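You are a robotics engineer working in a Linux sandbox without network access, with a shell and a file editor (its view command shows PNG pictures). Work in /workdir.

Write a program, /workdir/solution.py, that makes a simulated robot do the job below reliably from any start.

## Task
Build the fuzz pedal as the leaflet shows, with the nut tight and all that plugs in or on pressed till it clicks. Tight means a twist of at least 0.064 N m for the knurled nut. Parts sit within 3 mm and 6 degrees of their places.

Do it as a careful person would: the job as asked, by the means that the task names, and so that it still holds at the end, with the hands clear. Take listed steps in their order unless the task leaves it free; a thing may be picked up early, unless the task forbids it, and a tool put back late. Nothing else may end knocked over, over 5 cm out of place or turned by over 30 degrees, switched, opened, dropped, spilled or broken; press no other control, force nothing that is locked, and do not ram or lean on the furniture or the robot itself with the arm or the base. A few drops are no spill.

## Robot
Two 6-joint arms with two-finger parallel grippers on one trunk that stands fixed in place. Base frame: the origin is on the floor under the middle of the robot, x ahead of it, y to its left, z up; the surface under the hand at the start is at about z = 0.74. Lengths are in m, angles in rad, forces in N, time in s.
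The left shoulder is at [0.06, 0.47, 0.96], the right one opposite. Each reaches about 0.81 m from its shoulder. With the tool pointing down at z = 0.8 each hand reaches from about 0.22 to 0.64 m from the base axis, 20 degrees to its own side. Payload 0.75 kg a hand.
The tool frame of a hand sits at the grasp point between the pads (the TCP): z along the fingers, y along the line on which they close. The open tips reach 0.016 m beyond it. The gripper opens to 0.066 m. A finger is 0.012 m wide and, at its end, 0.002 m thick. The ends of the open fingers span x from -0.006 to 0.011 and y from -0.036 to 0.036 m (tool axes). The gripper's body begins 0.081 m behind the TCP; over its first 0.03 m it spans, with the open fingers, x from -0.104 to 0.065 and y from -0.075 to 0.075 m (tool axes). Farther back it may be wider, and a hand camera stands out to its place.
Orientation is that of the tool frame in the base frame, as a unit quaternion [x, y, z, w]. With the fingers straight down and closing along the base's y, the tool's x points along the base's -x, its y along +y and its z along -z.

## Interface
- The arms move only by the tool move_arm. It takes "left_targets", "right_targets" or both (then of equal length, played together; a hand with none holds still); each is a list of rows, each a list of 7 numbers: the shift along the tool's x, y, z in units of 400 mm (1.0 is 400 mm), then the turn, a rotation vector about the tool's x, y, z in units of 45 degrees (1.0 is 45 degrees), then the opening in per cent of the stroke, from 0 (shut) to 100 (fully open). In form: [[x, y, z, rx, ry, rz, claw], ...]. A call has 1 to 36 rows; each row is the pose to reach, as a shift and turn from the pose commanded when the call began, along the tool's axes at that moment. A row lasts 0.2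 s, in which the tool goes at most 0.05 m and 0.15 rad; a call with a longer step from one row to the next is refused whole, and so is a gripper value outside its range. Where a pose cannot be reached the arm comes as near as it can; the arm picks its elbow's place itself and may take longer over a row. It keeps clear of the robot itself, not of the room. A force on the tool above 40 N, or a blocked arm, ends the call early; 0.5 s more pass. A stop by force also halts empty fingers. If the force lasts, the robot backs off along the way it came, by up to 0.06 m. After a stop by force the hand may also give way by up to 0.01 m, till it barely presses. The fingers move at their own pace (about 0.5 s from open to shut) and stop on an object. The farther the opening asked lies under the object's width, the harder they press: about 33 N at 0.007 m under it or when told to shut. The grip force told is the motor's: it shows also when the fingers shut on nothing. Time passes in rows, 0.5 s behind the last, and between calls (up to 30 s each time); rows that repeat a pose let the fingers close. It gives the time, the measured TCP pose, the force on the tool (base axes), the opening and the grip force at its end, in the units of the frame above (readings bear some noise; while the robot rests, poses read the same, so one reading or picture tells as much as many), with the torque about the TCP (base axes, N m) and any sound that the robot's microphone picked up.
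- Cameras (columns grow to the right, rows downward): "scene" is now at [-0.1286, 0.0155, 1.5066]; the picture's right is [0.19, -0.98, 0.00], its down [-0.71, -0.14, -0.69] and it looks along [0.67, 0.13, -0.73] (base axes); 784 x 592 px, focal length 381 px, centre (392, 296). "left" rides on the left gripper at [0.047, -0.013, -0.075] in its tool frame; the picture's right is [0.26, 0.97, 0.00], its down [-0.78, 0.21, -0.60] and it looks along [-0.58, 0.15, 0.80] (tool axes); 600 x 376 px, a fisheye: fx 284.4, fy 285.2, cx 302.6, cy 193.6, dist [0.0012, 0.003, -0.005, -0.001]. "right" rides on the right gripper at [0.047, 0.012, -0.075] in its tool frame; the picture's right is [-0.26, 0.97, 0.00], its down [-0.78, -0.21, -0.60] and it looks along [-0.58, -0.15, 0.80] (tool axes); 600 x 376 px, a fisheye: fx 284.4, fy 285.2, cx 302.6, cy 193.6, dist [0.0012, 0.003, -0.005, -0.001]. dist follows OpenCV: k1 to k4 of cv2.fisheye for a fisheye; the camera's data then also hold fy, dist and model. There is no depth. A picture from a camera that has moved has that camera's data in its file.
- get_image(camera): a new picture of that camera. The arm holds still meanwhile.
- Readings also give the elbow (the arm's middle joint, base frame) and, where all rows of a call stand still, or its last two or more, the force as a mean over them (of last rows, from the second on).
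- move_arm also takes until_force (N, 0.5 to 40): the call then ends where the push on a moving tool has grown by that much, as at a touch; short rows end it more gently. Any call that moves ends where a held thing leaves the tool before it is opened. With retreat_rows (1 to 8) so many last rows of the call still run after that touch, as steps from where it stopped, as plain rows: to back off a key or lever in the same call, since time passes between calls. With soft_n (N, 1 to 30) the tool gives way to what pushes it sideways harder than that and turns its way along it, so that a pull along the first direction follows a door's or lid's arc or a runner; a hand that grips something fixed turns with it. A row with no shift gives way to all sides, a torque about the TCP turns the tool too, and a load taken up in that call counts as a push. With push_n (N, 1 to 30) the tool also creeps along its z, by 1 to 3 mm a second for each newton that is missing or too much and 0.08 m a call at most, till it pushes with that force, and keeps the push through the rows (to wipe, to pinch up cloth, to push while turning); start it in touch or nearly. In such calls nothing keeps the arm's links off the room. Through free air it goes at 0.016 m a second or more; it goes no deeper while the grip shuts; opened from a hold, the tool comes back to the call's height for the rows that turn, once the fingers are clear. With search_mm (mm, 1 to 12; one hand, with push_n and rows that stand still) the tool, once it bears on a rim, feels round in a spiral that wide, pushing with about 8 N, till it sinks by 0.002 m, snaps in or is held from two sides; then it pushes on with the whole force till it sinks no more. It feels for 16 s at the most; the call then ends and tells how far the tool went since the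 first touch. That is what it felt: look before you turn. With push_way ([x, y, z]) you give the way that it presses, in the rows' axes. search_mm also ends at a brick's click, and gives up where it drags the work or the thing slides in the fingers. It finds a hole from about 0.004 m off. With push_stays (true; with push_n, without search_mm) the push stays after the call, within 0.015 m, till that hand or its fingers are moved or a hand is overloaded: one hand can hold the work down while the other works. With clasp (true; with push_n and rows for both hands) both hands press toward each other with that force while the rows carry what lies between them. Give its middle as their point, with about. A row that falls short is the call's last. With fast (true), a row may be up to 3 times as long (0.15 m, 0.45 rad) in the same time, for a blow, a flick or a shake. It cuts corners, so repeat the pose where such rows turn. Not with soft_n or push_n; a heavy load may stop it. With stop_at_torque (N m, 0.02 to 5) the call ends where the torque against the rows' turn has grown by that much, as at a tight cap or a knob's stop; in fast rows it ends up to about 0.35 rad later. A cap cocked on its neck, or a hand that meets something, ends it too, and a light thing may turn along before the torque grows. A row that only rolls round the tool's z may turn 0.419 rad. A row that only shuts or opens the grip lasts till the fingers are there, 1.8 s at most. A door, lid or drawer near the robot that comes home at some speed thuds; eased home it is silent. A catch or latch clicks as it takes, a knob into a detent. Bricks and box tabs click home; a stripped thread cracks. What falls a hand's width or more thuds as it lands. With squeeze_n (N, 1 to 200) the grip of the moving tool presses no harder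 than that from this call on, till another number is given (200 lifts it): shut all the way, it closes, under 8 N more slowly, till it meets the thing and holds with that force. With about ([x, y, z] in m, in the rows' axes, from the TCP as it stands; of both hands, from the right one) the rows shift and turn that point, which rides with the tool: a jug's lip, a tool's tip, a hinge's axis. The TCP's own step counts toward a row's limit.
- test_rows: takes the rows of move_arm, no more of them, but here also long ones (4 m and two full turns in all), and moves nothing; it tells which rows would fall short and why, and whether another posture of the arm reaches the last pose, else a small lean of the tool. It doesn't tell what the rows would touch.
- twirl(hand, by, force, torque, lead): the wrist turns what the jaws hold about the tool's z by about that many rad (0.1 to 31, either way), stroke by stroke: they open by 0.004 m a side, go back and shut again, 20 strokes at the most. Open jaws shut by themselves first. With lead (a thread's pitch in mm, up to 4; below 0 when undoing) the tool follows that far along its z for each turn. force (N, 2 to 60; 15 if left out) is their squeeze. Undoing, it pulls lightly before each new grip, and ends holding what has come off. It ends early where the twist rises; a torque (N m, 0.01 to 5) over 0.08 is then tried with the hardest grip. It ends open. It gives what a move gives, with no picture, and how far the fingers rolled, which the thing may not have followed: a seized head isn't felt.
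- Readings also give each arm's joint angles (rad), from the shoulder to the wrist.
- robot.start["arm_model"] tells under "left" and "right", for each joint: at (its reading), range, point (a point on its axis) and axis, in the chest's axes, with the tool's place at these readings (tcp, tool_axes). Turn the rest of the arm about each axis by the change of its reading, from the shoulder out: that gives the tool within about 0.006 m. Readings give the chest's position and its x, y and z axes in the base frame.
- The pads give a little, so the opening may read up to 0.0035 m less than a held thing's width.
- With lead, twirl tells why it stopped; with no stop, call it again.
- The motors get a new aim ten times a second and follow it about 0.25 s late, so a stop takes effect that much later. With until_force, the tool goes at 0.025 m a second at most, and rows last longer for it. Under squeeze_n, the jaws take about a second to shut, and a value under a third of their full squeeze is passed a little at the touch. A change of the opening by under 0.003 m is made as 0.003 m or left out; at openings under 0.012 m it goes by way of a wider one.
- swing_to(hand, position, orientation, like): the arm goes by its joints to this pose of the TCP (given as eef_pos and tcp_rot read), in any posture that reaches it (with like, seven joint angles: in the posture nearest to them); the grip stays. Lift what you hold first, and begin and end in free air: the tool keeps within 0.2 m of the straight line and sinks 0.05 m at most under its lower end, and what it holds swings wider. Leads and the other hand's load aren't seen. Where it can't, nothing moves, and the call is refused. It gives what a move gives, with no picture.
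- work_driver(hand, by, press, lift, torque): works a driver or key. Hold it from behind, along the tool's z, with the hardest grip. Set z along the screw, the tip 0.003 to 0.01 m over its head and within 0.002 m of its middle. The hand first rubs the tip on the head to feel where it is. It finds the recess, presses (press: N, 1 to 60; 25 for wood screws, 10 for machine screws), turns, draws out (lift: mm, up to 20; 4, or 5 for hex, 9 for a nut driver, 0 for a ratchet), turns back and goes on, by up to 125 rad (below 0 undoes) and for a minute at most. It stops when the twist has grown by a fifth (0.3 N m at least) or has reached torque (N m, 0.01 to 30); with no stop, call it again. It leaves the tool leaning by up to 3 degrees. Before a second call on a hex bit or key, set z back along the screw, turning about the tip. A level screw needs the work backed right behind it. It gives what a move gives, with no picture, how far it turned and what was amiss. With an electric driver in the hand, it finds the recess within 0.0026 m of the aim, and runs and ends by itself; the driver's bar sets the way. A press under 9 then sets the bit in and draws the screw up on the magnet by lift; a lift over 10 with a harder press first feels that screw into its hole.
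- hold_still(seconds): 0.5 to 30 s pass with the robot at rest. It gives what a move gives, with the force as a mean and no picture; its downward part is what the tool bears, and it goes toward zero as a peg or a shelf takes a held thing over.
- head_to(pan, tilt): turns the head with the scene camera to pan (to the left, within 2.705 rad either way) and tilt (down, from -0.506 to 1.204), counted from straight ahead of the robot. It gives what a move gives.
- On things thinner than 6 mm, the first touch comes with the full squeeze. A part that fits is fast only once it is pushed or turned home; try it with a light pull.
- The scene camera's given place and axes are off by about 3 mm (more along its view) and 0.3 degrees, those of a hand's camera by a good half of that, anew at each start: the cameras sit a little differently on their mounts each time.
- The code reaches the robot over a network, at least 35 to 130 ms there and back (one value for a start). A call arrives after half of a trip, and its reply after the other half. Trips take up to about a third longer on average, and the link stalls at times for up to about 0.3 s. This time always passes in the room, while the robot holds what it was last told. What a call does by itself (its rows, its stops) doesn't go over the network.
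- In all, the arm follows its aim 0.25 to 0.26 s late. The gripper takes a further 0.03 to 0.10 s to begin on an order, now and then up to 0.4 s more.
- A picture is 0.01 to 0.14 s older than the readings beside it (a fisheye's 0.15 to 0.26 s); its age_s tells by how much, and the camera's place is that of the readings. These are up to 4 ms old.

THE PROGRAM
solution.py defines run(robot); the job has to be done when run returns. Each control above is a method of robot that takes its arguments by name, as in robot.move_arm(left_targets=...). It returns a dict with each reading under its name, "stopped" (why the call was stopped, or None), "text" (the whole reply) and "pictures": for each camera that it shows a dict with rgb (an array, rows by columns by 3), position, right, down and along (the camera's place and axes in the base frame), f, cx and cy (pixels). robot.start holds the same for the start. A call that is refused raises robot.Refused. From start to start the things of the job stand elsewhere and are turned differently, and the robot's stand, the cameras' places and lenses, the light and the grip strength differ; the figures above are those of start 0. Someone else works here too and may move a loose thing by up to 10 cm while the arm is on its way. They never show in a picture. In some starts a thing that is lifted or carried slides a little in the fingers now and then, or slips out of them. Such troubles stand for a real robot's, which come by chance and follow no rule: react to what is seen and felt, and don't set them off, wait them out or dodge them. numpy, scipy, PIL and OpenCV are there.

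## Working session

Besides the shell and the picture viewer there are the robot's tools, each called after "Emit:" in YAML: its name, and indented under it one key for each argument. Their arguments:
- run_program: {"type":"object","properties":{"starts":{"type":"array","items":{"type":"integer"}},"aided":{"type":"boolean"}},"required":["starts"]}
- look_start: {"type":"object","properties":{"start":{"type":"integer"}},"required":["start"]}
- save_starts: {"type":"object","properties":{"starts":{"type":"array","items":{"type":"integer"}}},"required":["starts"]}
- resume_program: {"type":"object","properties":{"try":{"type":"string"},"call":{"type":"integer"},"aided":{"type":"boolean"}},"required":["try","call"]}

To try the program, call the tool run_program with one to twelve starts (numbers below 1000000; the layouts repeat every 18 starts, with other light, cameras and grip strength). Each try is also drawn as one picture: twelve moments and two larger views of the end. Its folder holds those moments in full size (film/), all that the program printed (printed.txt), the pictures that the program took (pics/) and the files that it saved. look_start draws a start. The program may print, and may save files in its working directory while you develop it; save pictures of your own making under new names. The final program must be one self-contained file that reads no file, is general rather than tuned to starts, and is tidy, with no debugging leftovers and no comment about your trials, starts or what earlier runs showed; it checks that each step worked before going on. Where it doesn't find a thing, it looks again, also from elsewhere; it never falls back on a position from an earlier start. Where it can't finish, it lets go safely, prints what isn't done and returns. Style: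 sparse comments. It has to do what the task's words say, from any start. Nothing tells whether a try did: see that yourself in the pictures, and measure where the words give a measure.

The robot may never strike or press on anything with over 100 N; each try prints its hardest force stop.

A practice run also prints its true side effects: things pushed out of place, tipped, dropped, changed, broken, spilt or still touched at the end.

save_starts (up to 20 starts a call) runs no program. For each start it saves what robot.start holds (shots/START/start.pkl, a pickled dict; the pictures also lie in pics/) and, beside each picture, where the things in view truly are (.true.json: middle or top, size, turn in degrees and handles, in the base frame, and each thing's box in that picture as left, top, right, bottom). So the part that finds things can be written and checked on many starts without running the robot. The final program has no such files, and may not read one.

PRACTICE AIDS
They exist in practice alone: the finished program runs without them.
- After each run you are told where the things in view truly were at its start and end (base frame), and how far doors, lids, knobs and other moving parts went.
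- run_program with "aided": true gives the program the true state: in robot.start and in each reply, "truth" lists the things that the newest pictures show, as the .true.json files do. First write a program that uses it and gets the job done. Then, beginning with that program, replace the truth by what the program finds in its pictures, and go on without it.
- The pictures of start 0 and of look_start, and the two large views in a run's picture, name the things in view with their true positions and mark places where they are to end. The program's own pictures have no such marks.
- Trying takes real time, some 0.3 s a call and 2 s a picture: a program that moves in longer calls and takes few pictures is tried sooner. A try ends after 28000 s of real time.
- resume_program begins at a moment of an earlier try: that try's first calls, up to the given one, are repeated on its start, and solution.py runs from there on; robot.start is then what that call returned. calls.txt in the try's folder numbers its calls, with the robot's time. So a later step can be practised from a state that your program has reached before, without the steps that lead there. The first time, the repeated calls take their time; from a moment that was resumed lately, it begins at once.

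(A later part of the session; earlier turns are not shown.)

```bash
cd /workdir && wc -l src/*.py dev/*.py && cat src/a_geom.py src/b_model.py src/c_parts.py
```

```text
    89 src/a_geom.py
   153 src/b_model.py
   130 src/c_parts.py
   196 src/d_vision.py
    97 src/e_fit.py
   214 src/f_arm.py
   251 src/g_find.py
    83 src/h_plan.py
   213 src/i_moves.py
   182 src/j_job.py
    20 dev/L.py
    39 dev/L2.py
    37 dev/ba.py
    17 dev/bl.py
    12 dev/bl2.py
    25 dev/cal.py
    25 dev/cal2.py
    11 dev/cam.py
    47 dev/cover.py
    13 dev/dbg1.py
     7 dev/dbg2.py
    23 dev/e1.py
    19 dev/e2.py
    29 dev/e3.py
    28 dev/e4.py
    25 dev/e5.py
    75 dev/e6.py
    19 dev/e7.py
     9 dev/film.py
    34 dev/fing.py
    27 dev/fr.py
    18 dev/h2.py
    40 dev/h3.py
    49 dev/h4.py
   111 dev/harness.py
     8 dev/heights.py
    17 dev/ident.py
    11 dev/k.py
    15 dev/kin.py
    27 dev/lay.py
    13 dev/notes.py
    52 dev/pm.py
     7 dev/raw.py
    21 dev/rect.py
    34 dev/sag.py
     8 dev/shape.py
    17 dev/t1.py
    16 dev/t2.py
    14 dev/t3.py
    30 dev/tplan.py
    17 dev/ts.py
    31 dev/tsurvey.py
    13 dev/x1.py
    21 dev/x2.py
    23 dev/x3.py
    12 dev/x4.py
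    45 dev/x5.py
    28 dev/x6.py
    32 dev/x7.py
   111 dev/xlib.py
  2990 total
"""Builds the fuzz pedal with two arms, steering by models of the parts fitted to the camera pictures."""
import copy
import itertools
from functools import cached_property
from math import atan2, cos, hypot, pi, sin

import cv2
import numpy as np
from scipy import ndimage
from scipy.spatial import ConvexHull
from scipy.spatial.transform import Rotation

MM = 1e-3
DEG = pi / 180
TABLE = 0.74
UP = np.array([0.0, 0.0, 1.0])
HANDS = ("left", "right")


# ---------------------------------------------------------------- geometry

def unit(v):
    v = np.asarray(v, float)
    return v / (np.linalg.norm(v, axis=-1, keepdims=True) + 1e-12)


def rot(v):
    return cv2.Rodrigues(np.array(v, float))[0]


def rotvec(R):
    return Rotation.from_matrix(R).as_rotvec()


def rot_x(a):
    return np.array([[1, 0, 0], [0, cos(a), -sin(a)], [0, sin(a), cos(a)]])


def rot_y(a):
    return np.array([[cos(a), 0, sin(a)], [0, 1, 0], [-sin(a), 0, cos(a)]])


def rot_z(a):
    return np.array([[cos(a), -sin(a), 0], [sin(a), cos(a), 0], [0, 0, 1]])


def pose(p=(0, 0, 0), R=np.eye(3)):
    T = np.eye(4)
    T[:3, :3], T[:3, 3] = R, p
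    return T


def inv(T):
    return pose(-T[:3, :3].T @ T[:3, 3], T[:3, :3].T)


def apply(T, points):
    return np.asarray(points) @ T[:3, :3].T + T[:3, 3]


def nudge(T, d):
    """T shifted by d[:3] and turned by d[3:] about its own origin, in the parent's axes."""
    return pose(T[:3, 3] + d[:3], rot(d[3:]) @ T[:3, :3])


def offset(T, ref):
    """The nudge that takes ref to T."""
    return np.r_[T[:3, 3] - ref[:3, 3], rotvec(T[:3, :3] @ ref[:3, :3].T)]


def raised(T, dz):
    return nudge(T, np.array([0, 0, dz, 0, 0, 0]))


def heading(v):
    return np.arctan2(v[1], v[0])


def wrap(a):
    return (a + pi) % (2 * pi) - pi


def ramp(x, low, high):
    return np.clip((x - low) / (high - low), 0, 1)


def angle_between(a, b):
    return np.arccos(np.clip(unit(a) @ unit(b), -1, 1))


# ---------------------------------------------------------------- solid models (mm)

PALETTE = {
    "table": (130, 130, 130), "finger": (28, 26, 24), "black": (38, 38, 40), "white": (200, 197, 188),
    "steel": (140, 138, 136), "plate": (120, 118, 116), "hole": (60, 60, 60), "red": (160, 42, 36),
    "yellow": (180, 140, 35), "blue": (47, 73, 155), "purple": (95, 55, 135), "green": (35, 140, 60),
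    "board": (45, 100, 58), "gold": (165, 125, 55), "brass": (160, 115, 35), "orange": (205, 100, 40),
    "teal": (32, 85, 122), "cream": (175, 165, 140), "wood": (165, 125, 80)}
COLOURS = list(PALETTE)


class Prism:
    """A convex solid between two polygons; trust weighs its outline in fits."""

    def __init__(self, low, high, colour, trust=1.0, creases=False, rounding=0.0):
        n = len(low)
        self.colour, self.trust, self.creases, self.rounding = colour, trust, creases, rounding * MM
        self.points = np.vstack([low, high]) * MM
        faces = [[i, (i + 1) % n, (i + 1) % n + n, i + n] for i in range(n)] + [range(n), range(n, 2 * n)]
        self.centre = self.points.mean(0)
        self.radius = np.linalg.norm(self.points - self.centre, axis=1).max()
        planes = []
        for face in faces:
            ring = self.points[list(face)]
            middle = ring.mean(0)
            normal = unit(np.cross(ring - middle, np.roll(ring, -1, 0) - middle).sum(0) / MM ** 2)
            normal *= np.sign(normal @ (middle - self.centre))
            planes.append([*normal, normal @ middle])
        self.planes = np.array(planes)
        self.edges = np.array([e for i in range(n) for e in (
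            (i, (i + 1) % n, i, n), (i + n, (i + 1) % n + n, i, n + 1), (i, i + n, i, (i - 1) % n))])

    def moved(self, T):
        low, high = np.split(apply(T, self.points) / MM, 2)
        return Prism(low, high, self.colour, self.trust, self.creases, self.rounding / MM)


def box(x, y, z0, z1, wx, wy, colour, **kw):
    ring = np.array([[-1, -1], [1, -1], [1, 1], [-1, 1]]) * [wx / 2, wy / 2] + [x, y]
    return Prism(np.c_[ring, [z0] * 4], np.c_[ring, [z1] * 4], colour, **kw)


def disc(x, y, z0, z1, width, colour, top=None, sides=20, turn=np.eye(3), **kw):
    a = np.arange(sides) * 2 * pi / sides
    ring = np.c_[np.cos(a), np.sin(a)] / (1 + np.cos(pi / sides))
    return Prism(np.c_[ring * width + [x, y], [z0] * sides] @ turn.T,
                 np.c_[ring * (top or width) + [x, y], [z1] * sides] @ turn.T, colour, **kw)


def frame(x, y, z0, z1, wx, wy, wall, rim, colour):
    """Four walls that narrow on the inside from wall to rim."""
    def side(k, width, z):
        a, b = (wy / 2, wx / 2) if k % 2 else (wx / 2, wy / 2)
        return np.array([[a, -b, z], [a, b, z], [a - width, b - width, z], [a - width, width - b, z]]) @ rot_z(k * pi / 2).T + [x, y, 0]

    return [Prism(side(k, wall, z0), side(k, rim, z1), colour) for k in range(4)]


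class Model:
    """A set of prisms, packed for ray casting and for sampling its edges."""

    def __init__(self, prisms):
        self.prisms = prisms
        first = np.cumsum([0] + [len(p.points) for p in prisms])
        self.points = np.vstack([p.points for p in prisms])
        self.edges = np.vstack([p.edges[:, :2] + k for p, k in zip(prisms, first)])
        self.normals = np.vstack([p.planes[p.edges[:, 2:], :3] for p in prisms])
        self.owner = np.concatenate([[i] * len(p.edges) for i, p in enumerate(prisms)])
        most = max(len(p.planes) for p in prisms)
        self.planes = np.array([np.resize(p.planes, (most, 4)) for p in prisms])
        self.centres = np.array([p.centre for p in prisms])
        self.radii = np.array([p.radius for p in prisms])
        self.colours = np.array([COLOURS.index(p.colour) for p in prisms])
        self.trust = np.array([p.trust for p in prisms])
        self.creases = np.array([p.creases for p in prisms])
        self.rounding = np.array([p.rounding for p in prisms])
        self.low, self.high = self.points.min(0), self.points.max(0)
        self.centre = (self.low + self.high) / 2
        self.radius = np.linalg.norm(self.points - self.centre, axis=1).max()

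    @cached_property
    def lattice(self):
        """Points that fill the model's bounding box."""
        axes = [np.linspace(a, b, int((b - a) / 0.012) + 2) for a, b in zip(self.low, self.high)]
        return np.stack(np.meshgrid(*axes), -1).reshape(-1, 3)

    def cast(self, origin, rays):
        """Depth and prism index (-1: none) of each ray's first hit."""
        depth, index = np.full(len(rays), np.inf), np.full(len(rays), -1)
        to = self.centres - origin
        ray, k = np.nonzero((to ** 2).sum(1) - np.maximum(rays @ to.T, 0) ** 2 < self.radii ** 2)
        if len(ray):
            gap = (self.planes[..., 3] - self.planes[..., :3] @ origin)[k]
            slope = np.einsum("nkj,nj->nk", self.planes[k, :, :3], rays[ray])
            t = gap / np.where(slope == 0, 1e-12, slope)
            enter, leave = np.where(slope < 0, t, 0).max(1), np.where(slope >= 0, t, np.inf).min(1)
            hit = np.nonzero(enter < leave)[0]
            hit = hit[np.argsort(-enter[hit])]
            depth[ray[hit]], index[ray[hit]] = enter[hit], k[hit]
        return depth, index

    def distance(self, points):
        """How far each point lies outside the model; never more than it truly does."""
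        return (np.einsum("kfj,nj->nkf", self.planes[..., :3], points) - self.planes[..., 3]).max(2).min(1)


class Placed:
    def shift(self, step):
        self.T = nudge(self.T, step)


class Body(Placed):
    """A model at a pose."""

    def __init__(self, name, model, T):
        self.name, self.model, self.T, self.traced = name, model, T, None

    @property
    def centre(self):
        return apply(self.T, self.model.centre)

    def at(self, T):
        return Body(self.name, self.model, T)

    @property
    def points(self):
        return apply(self.T, self.model.points)

    @property
    def footprint(self):
        """The lines round what it covers of the table."""
        if self.traced is not self.T:
            self.traced, self.sides = self.T, ConvexHull(self.points[:, :2]).equations
        return self.sides

    def distance(self, points):
        return self.model.distance(apply(inv(self.T), points))


def cast(bodies, origin, rays):
    """Depth, body index and prism index of each ray's first hit."""
    depth, which, prism = np.full(len(rays), np.inf), np.full(len(rays), -1), np.full(len(rays), -1)
    for i, body in enumerate(bodies):
        to = body.centre - origin
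        near = np.nonzero(to @ to - np.maximum(rays @ to, 0) ** 2 < body.model.radius ** 2)[0]
        if len(near):
            d, k = body.model.cast(apply(inv(body.T), origin), rays[near] @ body.T[:3, :3])
            nearer = d < depth[near]
            near = near[nearer]
            depth[near], which[near], prism[near] = d[nearer], i, k[nearer]
    return depth, which, prism



# ---------------------------------------------------------------- the kit (mm; +y is the pedal's knob end)

SOLID = dict(creases=True, rounding=0.4)
BOARD_Y, BOARD_Z, COVER_Z = 15.5, 14.0, 5.0
SOCKETS = {"red pot": (-13.5, 38.5, 20.8, 20.8), "yellow pot": (13.5, 38.5, 20.8, 20.8),
           "blue pot": (0, 14.5, 20.8, 20.8), "white jack": (-14.5, -9.5, 22.8, 19.8),
           "black jack": (14.5, -9.5, 22.8, 19.8), "switch": (0, -37.5, 21.8, 21.8),
           "transistor 1": (-18.5, -37.5, 14.8, 14.8), "transistor 2": (18.5, -37.5, 14.8, 14.8)}
UPRIGHT, UPSIDE_DOWN = np.eye(3), rot_x(pi)


class Hold:
    """Where fingers may pinch a part: along its x (0), its y (1) or any way round (None), tips by depths under centre."""

    def __init__(self, centre, axis, width, depths, merit=0.0):
        self.centre, self.axis, self.width = np.array(centre) * MM, axis, width * MM
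        self.depths, self.merit = np.array(depths) * MM, merit


class Part:
    """A kind of part: its model, its holds, its place on the base, and the ways it can lie on the table.

    area is that of its key colour in mm2; turns counts its equivalent turns about its axis (0: round);
    it meets what takes it at entry mm over its place.
    """

    def __init__(self, prisms, key, area, holds, place=(0, 0, 0), entry=0.0, yaw=0.0, turns=1, rests=(UPRIGHT,)):
        self.model, self.key, self.area, self.holds, self.turns, self.rests = Model(prisms), key, area, holds, turns, rests
        self.place, self.entry = pose(np.array(place) * MM, rot_z(yaw)), entry * MM


def base_prisms():
    posts = [(s * 20, y) for s in (-1, 1) for y in (61.1, 30, -30.2)] + [(0, 6), (0, -22)]
    return ([box(0, 0, 0, 4.7, 60, 146, "plate", trust=0), box(0, 0, 4.7, COVER_Z, 60, 146, "steel", trust=0.4),
             box(0, 0, COVER_Z, 8, 53.8, 140.2, "plate", trust=0.3)] +
            frame(0, -54.8, 8, 12.4, 52.6, 30.5, 1.8, 1.5, "black") +
            [disc(y, -x, 8, BOARD_Z, 7.2, "brass", sides=6, turn=rot_z(pi / 2)) for x, y in posts] +
            [disc(s * 20, 30, BOARD_Z, 19.6, 3.9, "brass", top=3.4, sides=8) for s in (-1, 1)] +
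            [box(25.1, -54.8 + s * 6.4, 8, 20, 0.8, 5.8, "brass", trust=0.5) for s in (-1, 1)])


def board_prisms():
    colours = {"switch": "purple", "transistor": "gold"}
    prisms = [box(0, 0, 0, 2, 52, 105, "board")]
    for name, (x, y, wx, wy) in SOCKETS.items():
        prisms += frame(x, y, 2, 5.8, wx, wy, 2.25, 1.5, colours.get(name.split()[0], name.split()[0]))
    return prisms + [disc(s * 20, 14.5, 2, 2.05, 4.8, "hole", sides=10, trust=0.5) for s in (-1, 1)]


def cover_prisms():
    holes = [(-13.5, 54, 8.6), (13.5, 54, 8.6), (0, 30, 8.6), (0, -22, 13)]
    return [box(0, 0, 0, 30, 60, 146, "orange", **SOLID)] + [disc(x, y, 30, 30.05, w, "hole") for x, y, w in holes]


def make_kit():
    def socket(name, z=BOARD_Z + 2):
        return SOCKETS[name][0], SOCKETS[name][1] + BOARD_Y, z

    def ring(z0, z1, width, colour, **kw):
        return [disc(0, 0, z0, z1, width, colour, **kw), disc(0, 0, z1, z1 + 0.05, 12.5, "hole")]

    def square(z, width, depths):
        return [Hold((0, 0, z), axis, width, depths) for axis in (0, 1)]

    on_side, on_face = rot_y(pi / 2), (rot_x(pi / 2), rot_x(-pi / 2))
    kit = {
        "base": Part(base_prisms(), "brass", 40,
                     [Hold((0, -3, 3.5), 0, 60, [2.5]), Hold((0, -8, 11), 1, 35.8, [2], -0.3)]),
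        "battery": Part([box(-4.85, 0, 0, 17, 35.3, 26, "teal", **SOLID), box(17.65, 0, 0, 17, 9.7, 26, "cream", **SOLID)] +
                        [box(24, s * 6.4, 5.5, 11.5, 3, 6, "steel", trust=0) for s in (-1, 1)], "teal", 900,
                        [Hold((0, 0, 11), 1, 26, [6, 3.5]), Hold((1.5, 0, 8.5), 0, 48, [3], -1)],
                        (-1.5, -54.8, 8), 4.4, rests=(UPRIGHT, *on_face)),
        "board": Part(board_prisms(), "board", 3000,
                      [Hold((0, 0, 1), 0, 52, [3.5]), Hold((0, 14.5, 4.5), 1, 20.8, [2], -1)], (0, BOARD_Y, BOARD_Z), 6),
        "switch": Part([box(0, 0, 0, 15, 17, 17, "purple", **SOLID), disc(0, 0, 15, 28.5, 11.6, "steel", trust=0.3),
                        disc(0, 0, 28.5, 34.5, 7, "steel", trust=0, sides=8), disc(0, 0, 34.5, 41, 9.4, "steel", trust=0.3)],
                       "purple", 380, square(8.5, 17, [5.5, 3.3, 1.5]), socket("switch"), 3.8, turns=4,
                       rests=(rot_y(98 * DEG), UPRIGHT)),
        "cover": Part(cover_prisms(), "orange", 9000, [Hold((0, y, 22), 0, 60, [8], -abs(y) / 40) for y in (0, -20, 20)],
                      (0, 0, COVER_Z), 22),
        "washer": Part(ring(0, 1.6, 22, "white"), "white", 240, [Hold((0, 0, 0.8), None, 22, [2])],
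                       socket("switch", COVER_Z + 30), 22, turns=0),
        "nut": Part(ring(0, 8, 20.6, "black"), "black", 280, [Hold((0, 0, 4.5), None, 20.6, [3])],
                    socket("switch", COVER_Z + 31.6), 20.4, turns=0, rests=(UPRIGHT, on_side)),
        "cap": Part([disc(0, 0, 0, 12.5, 20.2, "green", **SOLID)], "green", 380, [Hold((0, 0, 7), None, 20.2, [4])],
                    socket("switch", 48), 9, turns=0, rests=(UPRIGHT, on_side))}
    for name in ("transistor 1", "transistor 2"):
        kit[name] = Part([box(0, 0, 0, 5.6, 10, 10, "gold", **SOLID), disc(0, 0, 5.6, 14, 8.8, "brass", sides=16, rounding=0.6)],
                         "gold", 150, square(5.5, 10, [4, 3]) + square(8.5, 8.8, [2]), socket(name), 3.8, turns=4,
                         rests=(rot_y(93 * DEG), UPRIGHT, UPSIDE_DOWN))
    for colour, yaw in (("white", pi), ("black", 0)):
        kit[f"{colour} jack"] = Part(
            [box(0, 0, 0, 15, 18, 15, colour, **SOLID), disc(-7.5, 0, 9, 12.2, 7.6, "steel", turn=on_side, sides=10, trust=0.3)],
            colour, 320, [Hold((0, 0, 8), 1, 15, [5, 2.8, 1])], socket(f"{colour} jack"), 3.8, yaw, rests=(UPRIGHT, rot_y(-pi / 2)))
    for colour in ("blue", "yellow", "red"):
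        kit[f"{colour} pot"] = Part(
            [box(0, 0, 0, 14, 16, 16, colour, **SOLID), disc(0, 0, 14, 20, 7.2, "steel", sides=12, trust=0.3),
             disc(0, 0, 20, 34, 6.2, "steel", sides=12, trust=0.3)],
            colour, 340, square(8, 16, [5, 2.8, 0.5]), socket(f"{colour} pot"), 3.8, turns=4, rests=(on_side, UPRIGHT))
        kit[f"{colour} knob"] = Part([disc(0, 0, 0, 16, 18.6, colour, top=16.8, **SOLID)], colour, 340,
                                     [Hold((0, 0, 9), None, 18.2, [5, 3])], socket(f"{colour} pot", 38), 12,
                                     rests=(UPRIGHT, rot_y(93 * DEG)))
    return kit


KIT = make_kit()
STAND_HEIGHT = 13 * MM
STANDS = {"washer": Model([box(0, 0, -13, -10, 36, 36, "wood"), box(0, 0, -10, 0, 8, 28, "wood", trust=0)]),
          "board": Model([box(0, 0, -13, -10, 66, 119, "wood", trust=0.3), box(0, 0, -10, 0, 36, 111, "wood", trust=0)])}


def finger_model(s):
    def section(x0, x1, y0, y1, z):
        return np.array([[x0, s * y0, z], [x1, s * y0, z], [x1, s * y1, z], [x0, s * y1, z]])

    a = np.arange(12) * pi / 6
    knuckle = np.c_[19.5 + 10 * np.cos(a), 0 * a, -53 + 10 * np.sin(a)]
    return Model([Prism(section(-1.7, 8.2, -0.1, 1.45, 16.6), section(-23, 20.2, 5.8, 28, -43.5), "finger"),
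                  Prism(knuckle + [0, s * 6, 0], knuckle + [0, s * 25, 0], "finger", trust=0),
                  box(3, s * 17, -90, -43, 46, 22, "finger", trust=0)])


FINGERS = {s: finger_model(s) for s in (-1, 1)}
FINGERTIP = np.array([3.25, 0, 16.6]) * MM


def fingers(gap):
    return [Body(f"finger {s}", model, pose([0, s * gap / 2, 0])) for s, model in FINGERS.items()]
```

```bash
cd /workdir && cat src/d_vision.py src/e_fit.py
```

```text
# ---------------------------------------------------------------- pictures and model fitting

def tint(rgb):
    """Two log colour ratios and the log brightness."""
    c = np.log(np.maximum(rgb, 0) + 8.0)
    return np.stack([c[..., 0] - c[..., 1], (c[..., 0] + c[..., 1]) / 2 - c[..., 2], c.mean(-1)], -1)


TINTS = tint(np.array(list(PALETTE.values()), float))
BARE, FINGER_COLOUR, BLACK = (COLOURS.index(c) for c in ("table", "finger", "black"))


def agreement(look, colour):
    """How well (-1 to 1) pixels of View.look go with a colour of the palette."""
    a, b, level = look[..., 0], look[..., 1], look[..., 2]
    name, (ta, tb, _) = COLOURS[colour], TINTS[colour]
    vivid = ramp(np.hypot(a, b), 0.15, 0.4)
    if hypot(ta, tb) > 0.4:
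        return 2 * vivid * np.exp(-(wrap(np.arctan2(b, a) - atan2(tb, ta)) / (17 * DEG)) ** 2) - 1
    if name == "hole":
        return 2 * ramp(-level, 0, 0.6) - 1
    if name == "black":
        return 2 * ramp(-level, 0.1, 0.55) * (1 - vivid) - 1
    if name in ("white", "cream"):
        return 1.5 * ramp(level, -0.05, 0.25) * (1 - ramp(np.hypot(a, b), 0.3, 0.5)) - 0.5
    if name == "steel":
        return (1.6 * ramp(look[..., 3], 0.03, 0.12) - 0.6) * (1 - vivid) - 0.3 * vivid
    return 0.4 - 1.4 * vivid


class View(Placed):
    """A picture with its camera's pose T; riders are bodies given in the camera's frame."""

    def __init__(self, picture, balance=(1.0, 1.0, 1.0)):
        axes = np.array([picture[k] for k in ("right", "down", "along")], float).T
        self.T = pose(picture["position"], Rotation.from_matrix(axes).as_matrix())
        self.focal = np.array([picture["f"], picture.get("fy", picture["f"])])
        self.middle = np.array([picture["cx"], picture["cy"]]) - 0.5
        self.dist = picture.get("dist")
        self.picture, self.raw, self.balance = picture, picture["rgb"], np.float32(balance)
        self.size = np.array(self.raw.shape[1::-1])
        self.riders, self.others = [], []

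    def bend(self, theta):
        k = self.dist
        return 1 + theta ** 2 * (k[0] + theta ** 2 * (k[1] + theta ** 2 * (k[2] + theta ** 2 * k[3])))

    def project(self, points):
        x = (np.asarray(points) - self.T[:3, 3]) @ self.T[:3, :3]
        if self.dist is None:
            return self.middle + self.focal * x[..., :2] / np.maximum(x[..., 2:], 1e-3)
        r = np.hypot(x[..., 0], x[..., 1])[..., None] + 1e-12
        theta = np.minimum(np.arctan2(r, x[..., 2:]), 1.6)
        return self.middle + self.focal * x[..., :2] / r * theta * self.bend(theta)

    def rays(self, uv):
        x = (np.asarray(uv, float) - self.middle) / self.focal
        if self.dist is None:
            return unit(np.concatenate([x, np.ones_like(x[..., :1])], -1)) @ self.T[:3, :3].T
        r = theta = np.hypot(x[..., 0], x[..., 1])[..., None] + 1e-12
        for _ in range(3):
            theta = r / self.bend(theta)
        return np.concatenate([x / r * np.sin(theta), np.cos(theta)], -1) @ self.T[:3, :3].T

    def on_level(self, uv, z):
        rays = self.rays(uv)
        return self.T[:3, 3] + rays * (z - self.T[2, 3]) / np.minimum(rays[..., 2:], -1e-3)

    def inside(self, uv, margin=3):
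        ok = ((uv > margin) & (uv < self.size - 1 - margin)).all(-1)
        return ok if self.dist is None else ok & (np.linalg.norm(uv - self.middle, axis=-1) < 0.97 * self.focal[0] - margin)

    def sample(self, uv):
        uv = np.float32(uv)
        x0, y0 = np.clip(uv.reshape(-1, 2).min(0) - 3, 0, self.size - 4).astype(int)
        x1, y1 = np.maximum(uv.reshape(-1, 2).max(0) + 4, [x0 + 4, y0 + 4]).astype(int)
        return cv2.remap(np.float32(self.raw[y0:y1, x0:x1]), uv[..., 0] - np.float32(x0), uv[..., 1] - np.float32(y0),
                         cv2.INTER_CUBIC, borderMode=cv2.BORDER_REPLICATE) * self.balance

    def blockers(self):
        return [b.at(self.T @ b.T) for b in self.riders] + self.others

    @cached_property
    def clear(self):
        """The pixels that show neither the lens's rim nor the fingers."""
        uv = np.stack(np.meshgrid(np.arange(1.5, self.size[0], 4), np.arange(1.5, self.size[1], 4)), -1)
        free = cast(self.riders, np.zeros(3), self.rays(uv.reshape(-1, 2)) @ self.T[:3, :3])[1] < 0
        free = cv2.erode(np.uint8(free.reshape(uv.shape[:2]) & self.inside(uv, 0)), np.ones((3, 3), np.uint8))
        return cv2.resize(free, tuple(self.size), interpolation=cv2.INTER_NEAREST) > 0

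    @cached_property
    def look(self):
        """Per pixel: two colour ratios, brightness against the table nearby, and roughness."""
        look = tint(cv2.GaussianBlur(np.float32(self.raw), (0, 0), 0.6) * self.balance)
        level = look[::4, ::4, 2]
        grey = np.float32(self.clear[::4, ::4] & (np.hypot(look[::4, ::4, 0], look[::4, ::4, 1]) < 0.2))
        weight, spread = grey, 0.022 * self.focal[0] / max(self.T[2, 3] - TABLE, 0.12) / 4
        for _ in range(3):
            table = (cv2.GaussianBlur(level * weight, (0, 0), spread) + 5e-3) / (cv2.GaussianBlur(weight, (0, 0), spread) + 1e-3)
            weight = grey / (1 + ((level - table) / 0.15) ** 4)
        level = look[..., 2].copy()
        look[..., 2] -= cv2.resize(table, tuple(self.size))
        return np.dstack([look, cv2.GaussianBlur(np.abs(level - cv2.GaussianBlur(level, (0, 0), 2)), (0, 0), 0.8)])

    def colours_at(self, bodies, uv):
        """Depth, body index, prism index and colour index that the models predict at these pixels."""
        bodies = list(bodies) + self.blockers()
        depth, which, prism = cast(bodies, self.T[:3, 3], self.rays(uv))
        colour = np.full(len(uv), BARE)
        for i in np.unique(which[which >= 0]):
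            colour[which == i] = bodies[i].model.colours[prism[which == i]]
        return depth, which, prism, colour


class Outline:
    """Points on the edges of a body that a view can see, with the colours expected on either side."""

    def __init__(self, view, body, scene, spacing=2.5):
        self.view, self.body, model = view, body, body.model
        eye = apply(inv(body.T), view.T[:3, 3])
        facing = np.einsum("efj,ej->ef", model.normals, eye - model.points[model.edges[:, 0]]) > 0
        sharp = (model.normals[:, 0] * model.normals[:, 1]).sum(1) < 0.7
        crease = facing.all(1) & sharp & model.creases[model.owner]
        edge = np.nonzero((facing[:, 0] != facing[:, 1]) | crease)[0]
        ends = view.project(apply(body.T, model.points))[model.edges[edge]]
        length = np.minimum(np.linalg.norm(ends[:, 1] - ends[:, 0], axis=1), 500) + 1e-9
        total = np.cumsum(length)
        along = np.arange(spacing / 2, total[-1], spacing)
        k = np.searchsorted(total, along)
        edge, share = edge[k], 1 - (total[k] - along) / length[k]
        a, b = model.points[model.edges[edge]].transpose(1, 0, 2)
        points = a + (b - a) * share[:, None]
        world = apply(body.T, points)
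        uv = view.project(world)
        outward = model.normals[edge].sum(1)
        grazing = unit(np.where(crease[edge, None], outward, np.cross(b - a, points - eye)))
        grazing *= np.sign((grazing * outward).sum(1))[:, None]
        rounded = points + (model.rounding[model.owner] * sharp)[edge, None] * (grazing - outward)
        normal = unit(view.project(apply(body.T, points + (b - a) * 0.01)) - uv)[:, ::-1] * [1, -1]
        inward = view.project(apply(body.T, points + (model.centres[model.owner[edge]] - points) * 0.01)) - uv
        normal *= -np.sign((normal * inward).sum(1))[:, None]
        keep = np.nonzero(view.inside(uv))[0]
        edge, share, points, world, uv, normal = (v[keep] for v in (edge, share, rounded, world, uv, normal))
        n = len(uv)
        scene = [body] + [s for s in scene if s.name != body.name]
        depth, which, prism, colour = view.colours_at(scene, np.vstack([uv - 0.4 * normal, uv + 0.9 * normal]))
        range_ = np.linalg.norm(world - view.T[:3, 3], axis=1)
        crease = crease[edge]
        keep = (which[:n] == 0) & (prism[:n] == model.owner[edge]) & (colour[n:] != FINGER_COLOUR)
        keep &= (crease | (colour[:n] != colour[n:])) & ((depth[n:] > range_ * 0.985) | (which[n:] == 0))
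        keep &= model.trust[model.owner[edge]] > 0
        self.edge, self.share, self.points, self.normal = (v[keep] for v in (edge, share, points, normal))
        self.uv = view.project(apply(body.T, self.points))
        self.inner, self.outer = colour[:n][keep], colour[n:][keep]
        self.trust = model.trust[model.owner[self.edge]] * np.where(crease[keep], 0.5, 1.0)

    def responses(self, reach, shift=0.0):
        """Offsets along the normals, the gradient there, and how well it fits the expected change of colour."""
        t = np.arange(-reach - 1.5, reach + 1.6, 0.5)
        line = (self.uv + shift)[:, None] + t[:, None] * self.normal[:, None]
        side = self.normal[:, None, ::-1] * [0.8, -0.8]
        rgb = self.view.sample(np.vstack([line - side, line, line + side])).reshape(3, *line.shape[:2], 3).mean(0)
        gradient = np.linalg.norm(rgb[:, 4:-2] - rgb[:, 2:-4], axis=-1)
        level = rgb.mean(-1)
        strength = gradient / (20 + (level[:, 6:] + level[:, :-6]) / 2)
        look = tint(rgb) * [1, 1, 0.3]
        change = look[:, :-6] - look[:, 6:]
        expected = (TINTS[self.inner] - TINTS[self.outer]) * [1, 1, 0.3]
        agree = np.einsum("ntc,nc->nt", change, unit(expected)) / (np.linalg.norm(change, axis=-1) + 0.03)
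        coloured = np.linalg.norm(expected[:, :2], axis=1) > 0.3
        dark = (self.inner == BLACK) != (self.outer == BLACK)
        floor = np.where(coloured, 0.0, np.where(dark, 0.3, 0.8))[:, None]
        return t[3:-3], gradient, np.clip(1.4 * agree, floor, 1) * strength ** 2 / (strength ** 2 + 0.1 ** 2)

    def match(self, reach):
        """For each point the offset of the picture's edge, and the match's quality."""
        t, gradient, score = self.responses(reach + 0.5)
        peak = (gradient[:, 1:-1] >= gradient[:, :-2]) & (gradient[:, 1:-1] > gradient[:, 2:])
        merit = peak * score[:, 1:-1] * np.exp(-(t[1:-1] / reach) ** 2) * gradient[:, 1:-1] ** 0.5
        i, k = np.arange(len(merit)), merit.argmax(1) + 1
        a, b, c = gradient[i, k - 1], gradient[i, k], gradient[i, k + 1]
        self.miss = t[k] + np.clip(0.25 * (a - c) / np.minimum(a - 2 * b + c, -1e-6), -0.25, 0.25)
        self.quality = score[i, k] * (merit.max(1) > 0)

    def support(self):
        """The share of the outline that the picture confirms."""
        return (self.trust * self.quality * np.exp(-(self.miss / 0.9) ** 2)).sum() / (self.trust.sum() + 1e-9)

    def slopes(self):
        """World points, and how far each edge point moves along its normal per metre in the world."""
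        world = apply(self.body.T, self.points)
        uv = self.view.project(world)
        moved = self.view.project(world[:, None] + np.eye(3) * 1e-5) - uv[:, None]
        return world, np.einsum("nkc,nc->nk", moved, self.normal) / 1e-5, ((uv - self.uv) * self.normal).sum(1)


class Fit:
    """Moves bodies and cameras until the models' edges lie on the pictures' edges."""

    def __init__(self, scene=()):
        self.scene, self.nodes, self.priors, self.pairs, self.outlines = list(scene), [], [], [], []

    def free(self, node, shift, turn, parent=None, mean=None, axes=np.eye(3)):
        """Lets node move about mean (its pose in parent), with spreads in mm and degrees along axes."""
        if node not in self.nodes:
            self.nodes.append(node)
        if mean is None:
            mean = node.T if parent is None else inv(parent.T) @ node.T
        spread = np.r_[np.ones(3) * shift * MM, np.ones(3) * turn * DEG]
        self.priors.append((node, parent, mean, np.kron(np.eye(2), axes.T) / spread[:, None]))
        return self

    def see(self, views, bodies):
        self.pairs += itertools.product(views, bodies)
        return self

    def trace(self, reach):
        bodies = list({b.name: b for b in self.scene + [b for _, b in self.pairs]}.values())
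        self.outlines = [Outline(view, body, bodies) for view, body in self.pairs]
        self.outlines = [o for o in self.outlines if len(o.uv) >= 6]
        for outline in self.outlines:
            outline.match(reach)

    def columns(self, node):
        return slice(6 * self.nodes.index(node), 6 * self.nodes.index(node) + 6)

    def edge_rows(self, outline, scale):
        world, slope, moved = outline.slopes()
        nodes = [node for node in (outline.body, outline.view) if node in self.nodes]
        J = np.hstack([np.c_[slope, np.cross(world - node.T[:3, 3], slope)] * (1 if node is outline.body else -1)
                       for node in nodes])
        miss = outline.miss - moved
        weight = outline.trust * outline.quality / (1 + (miss / scale) ** 2) ** 2
        weight /= 0.45 ** 2 * (1 + weight.sum() / 200)
        return np.r_[tuple(self.columns(node) for node in nodes)], J, miss, weight

    def prior_rows(self, node, parent, mean, root):
        base = np.eye(4) if parent is None else parent.T
        turn = base[:3, :3].T
        J = np.zeros((6, 6 * len(self.nodes)))
        J[:, self.columns(node)] = np.kron(np.eye(2), turn)
        if parent in self.nodes:
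            block = -np.kron(np.eye(2), turn)
            block[:3, 3:] = turn @ np.cross(np.eye(3), node.T[:3, 3] - base[:3, 3])
            J[:, self.columns(parent)] = block
        return root @ J, -root @ offset(inv(base) @ node.T, mean)

    def normal_equations(self, scale):
        H, g = np.zeros((6 * len(self.nodes),) * 2), np.zeros(6 * len(self.nodes))
        for prior in self.priors:
            J, miss = self.prior_rows(*prior)
            H, g = H + J.T @ J, g + J.T @ miss
        for outline in self.outlines:
            k, J, miss, weight = self.edge_rows(outline, scale)
            # Blur swells or shrinks a whole outline alike; that must not pass for a change of distance.
            swell, total = J.T @ weight, weight.sum() + 1 / 0.15 ** 2
            H[np.ix_(k, k)] += (J.T * weight) @ J - np.outer(swell, swell) / total
            g[k] += J.T @ (weight * miss) - swell * (weight @ miss) / total
        return H, g

    def step(self, scale):
        self.information, g = self.normal_equations(scale)
        step = np.linalg.solve(self.information, g)
        for node in self.nodes:
            node.shift(step[self.columns(node)])

    def solve(self, reaches=(4, 2.5, 1.5, 1.5)):
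        for reach in reaches:
            self.trace(reach)
            for scale in (1.0, 0.7, 0.55):
                self.step(scale * reach)
        self.trace(1.5)
        return self

    def support(self, body=None, view=None):
        chosen = [o for o in self.outlines if body in (None, o.body) and view in (None, o.view)]
        return sum(o.support() * o.trust.sum() for o in chosen) / (sum(o.trust.sum() for o in chosen) + 4)


def best_shift(outlines, reach):
    """The shift in the picture, in pixels, that lays these outlines of one view best on its edges."""
    steps = np.arange(-reach, reach + 0.1)
    shifts = np.stack(np.meshgrid(steps, steps), -1).reshape(-1, 2)
    total, count = np.zeros(len(shifts)), 1e-9
    for outline in outlines:
        t, _, score = outline.responses(1.5 * reach)
        k = np.rint((outline.normal @ shifts.T - t[0]) * 2).astype(int)
        total += outline.trust @ np.take_along_axis(score, k, 1)
        count += outline.trust.sum()
    total = total / count - 0.1 * (shifts ** 2).sum(1) / reach ** 2
    return shifts[total.argmax()]
```

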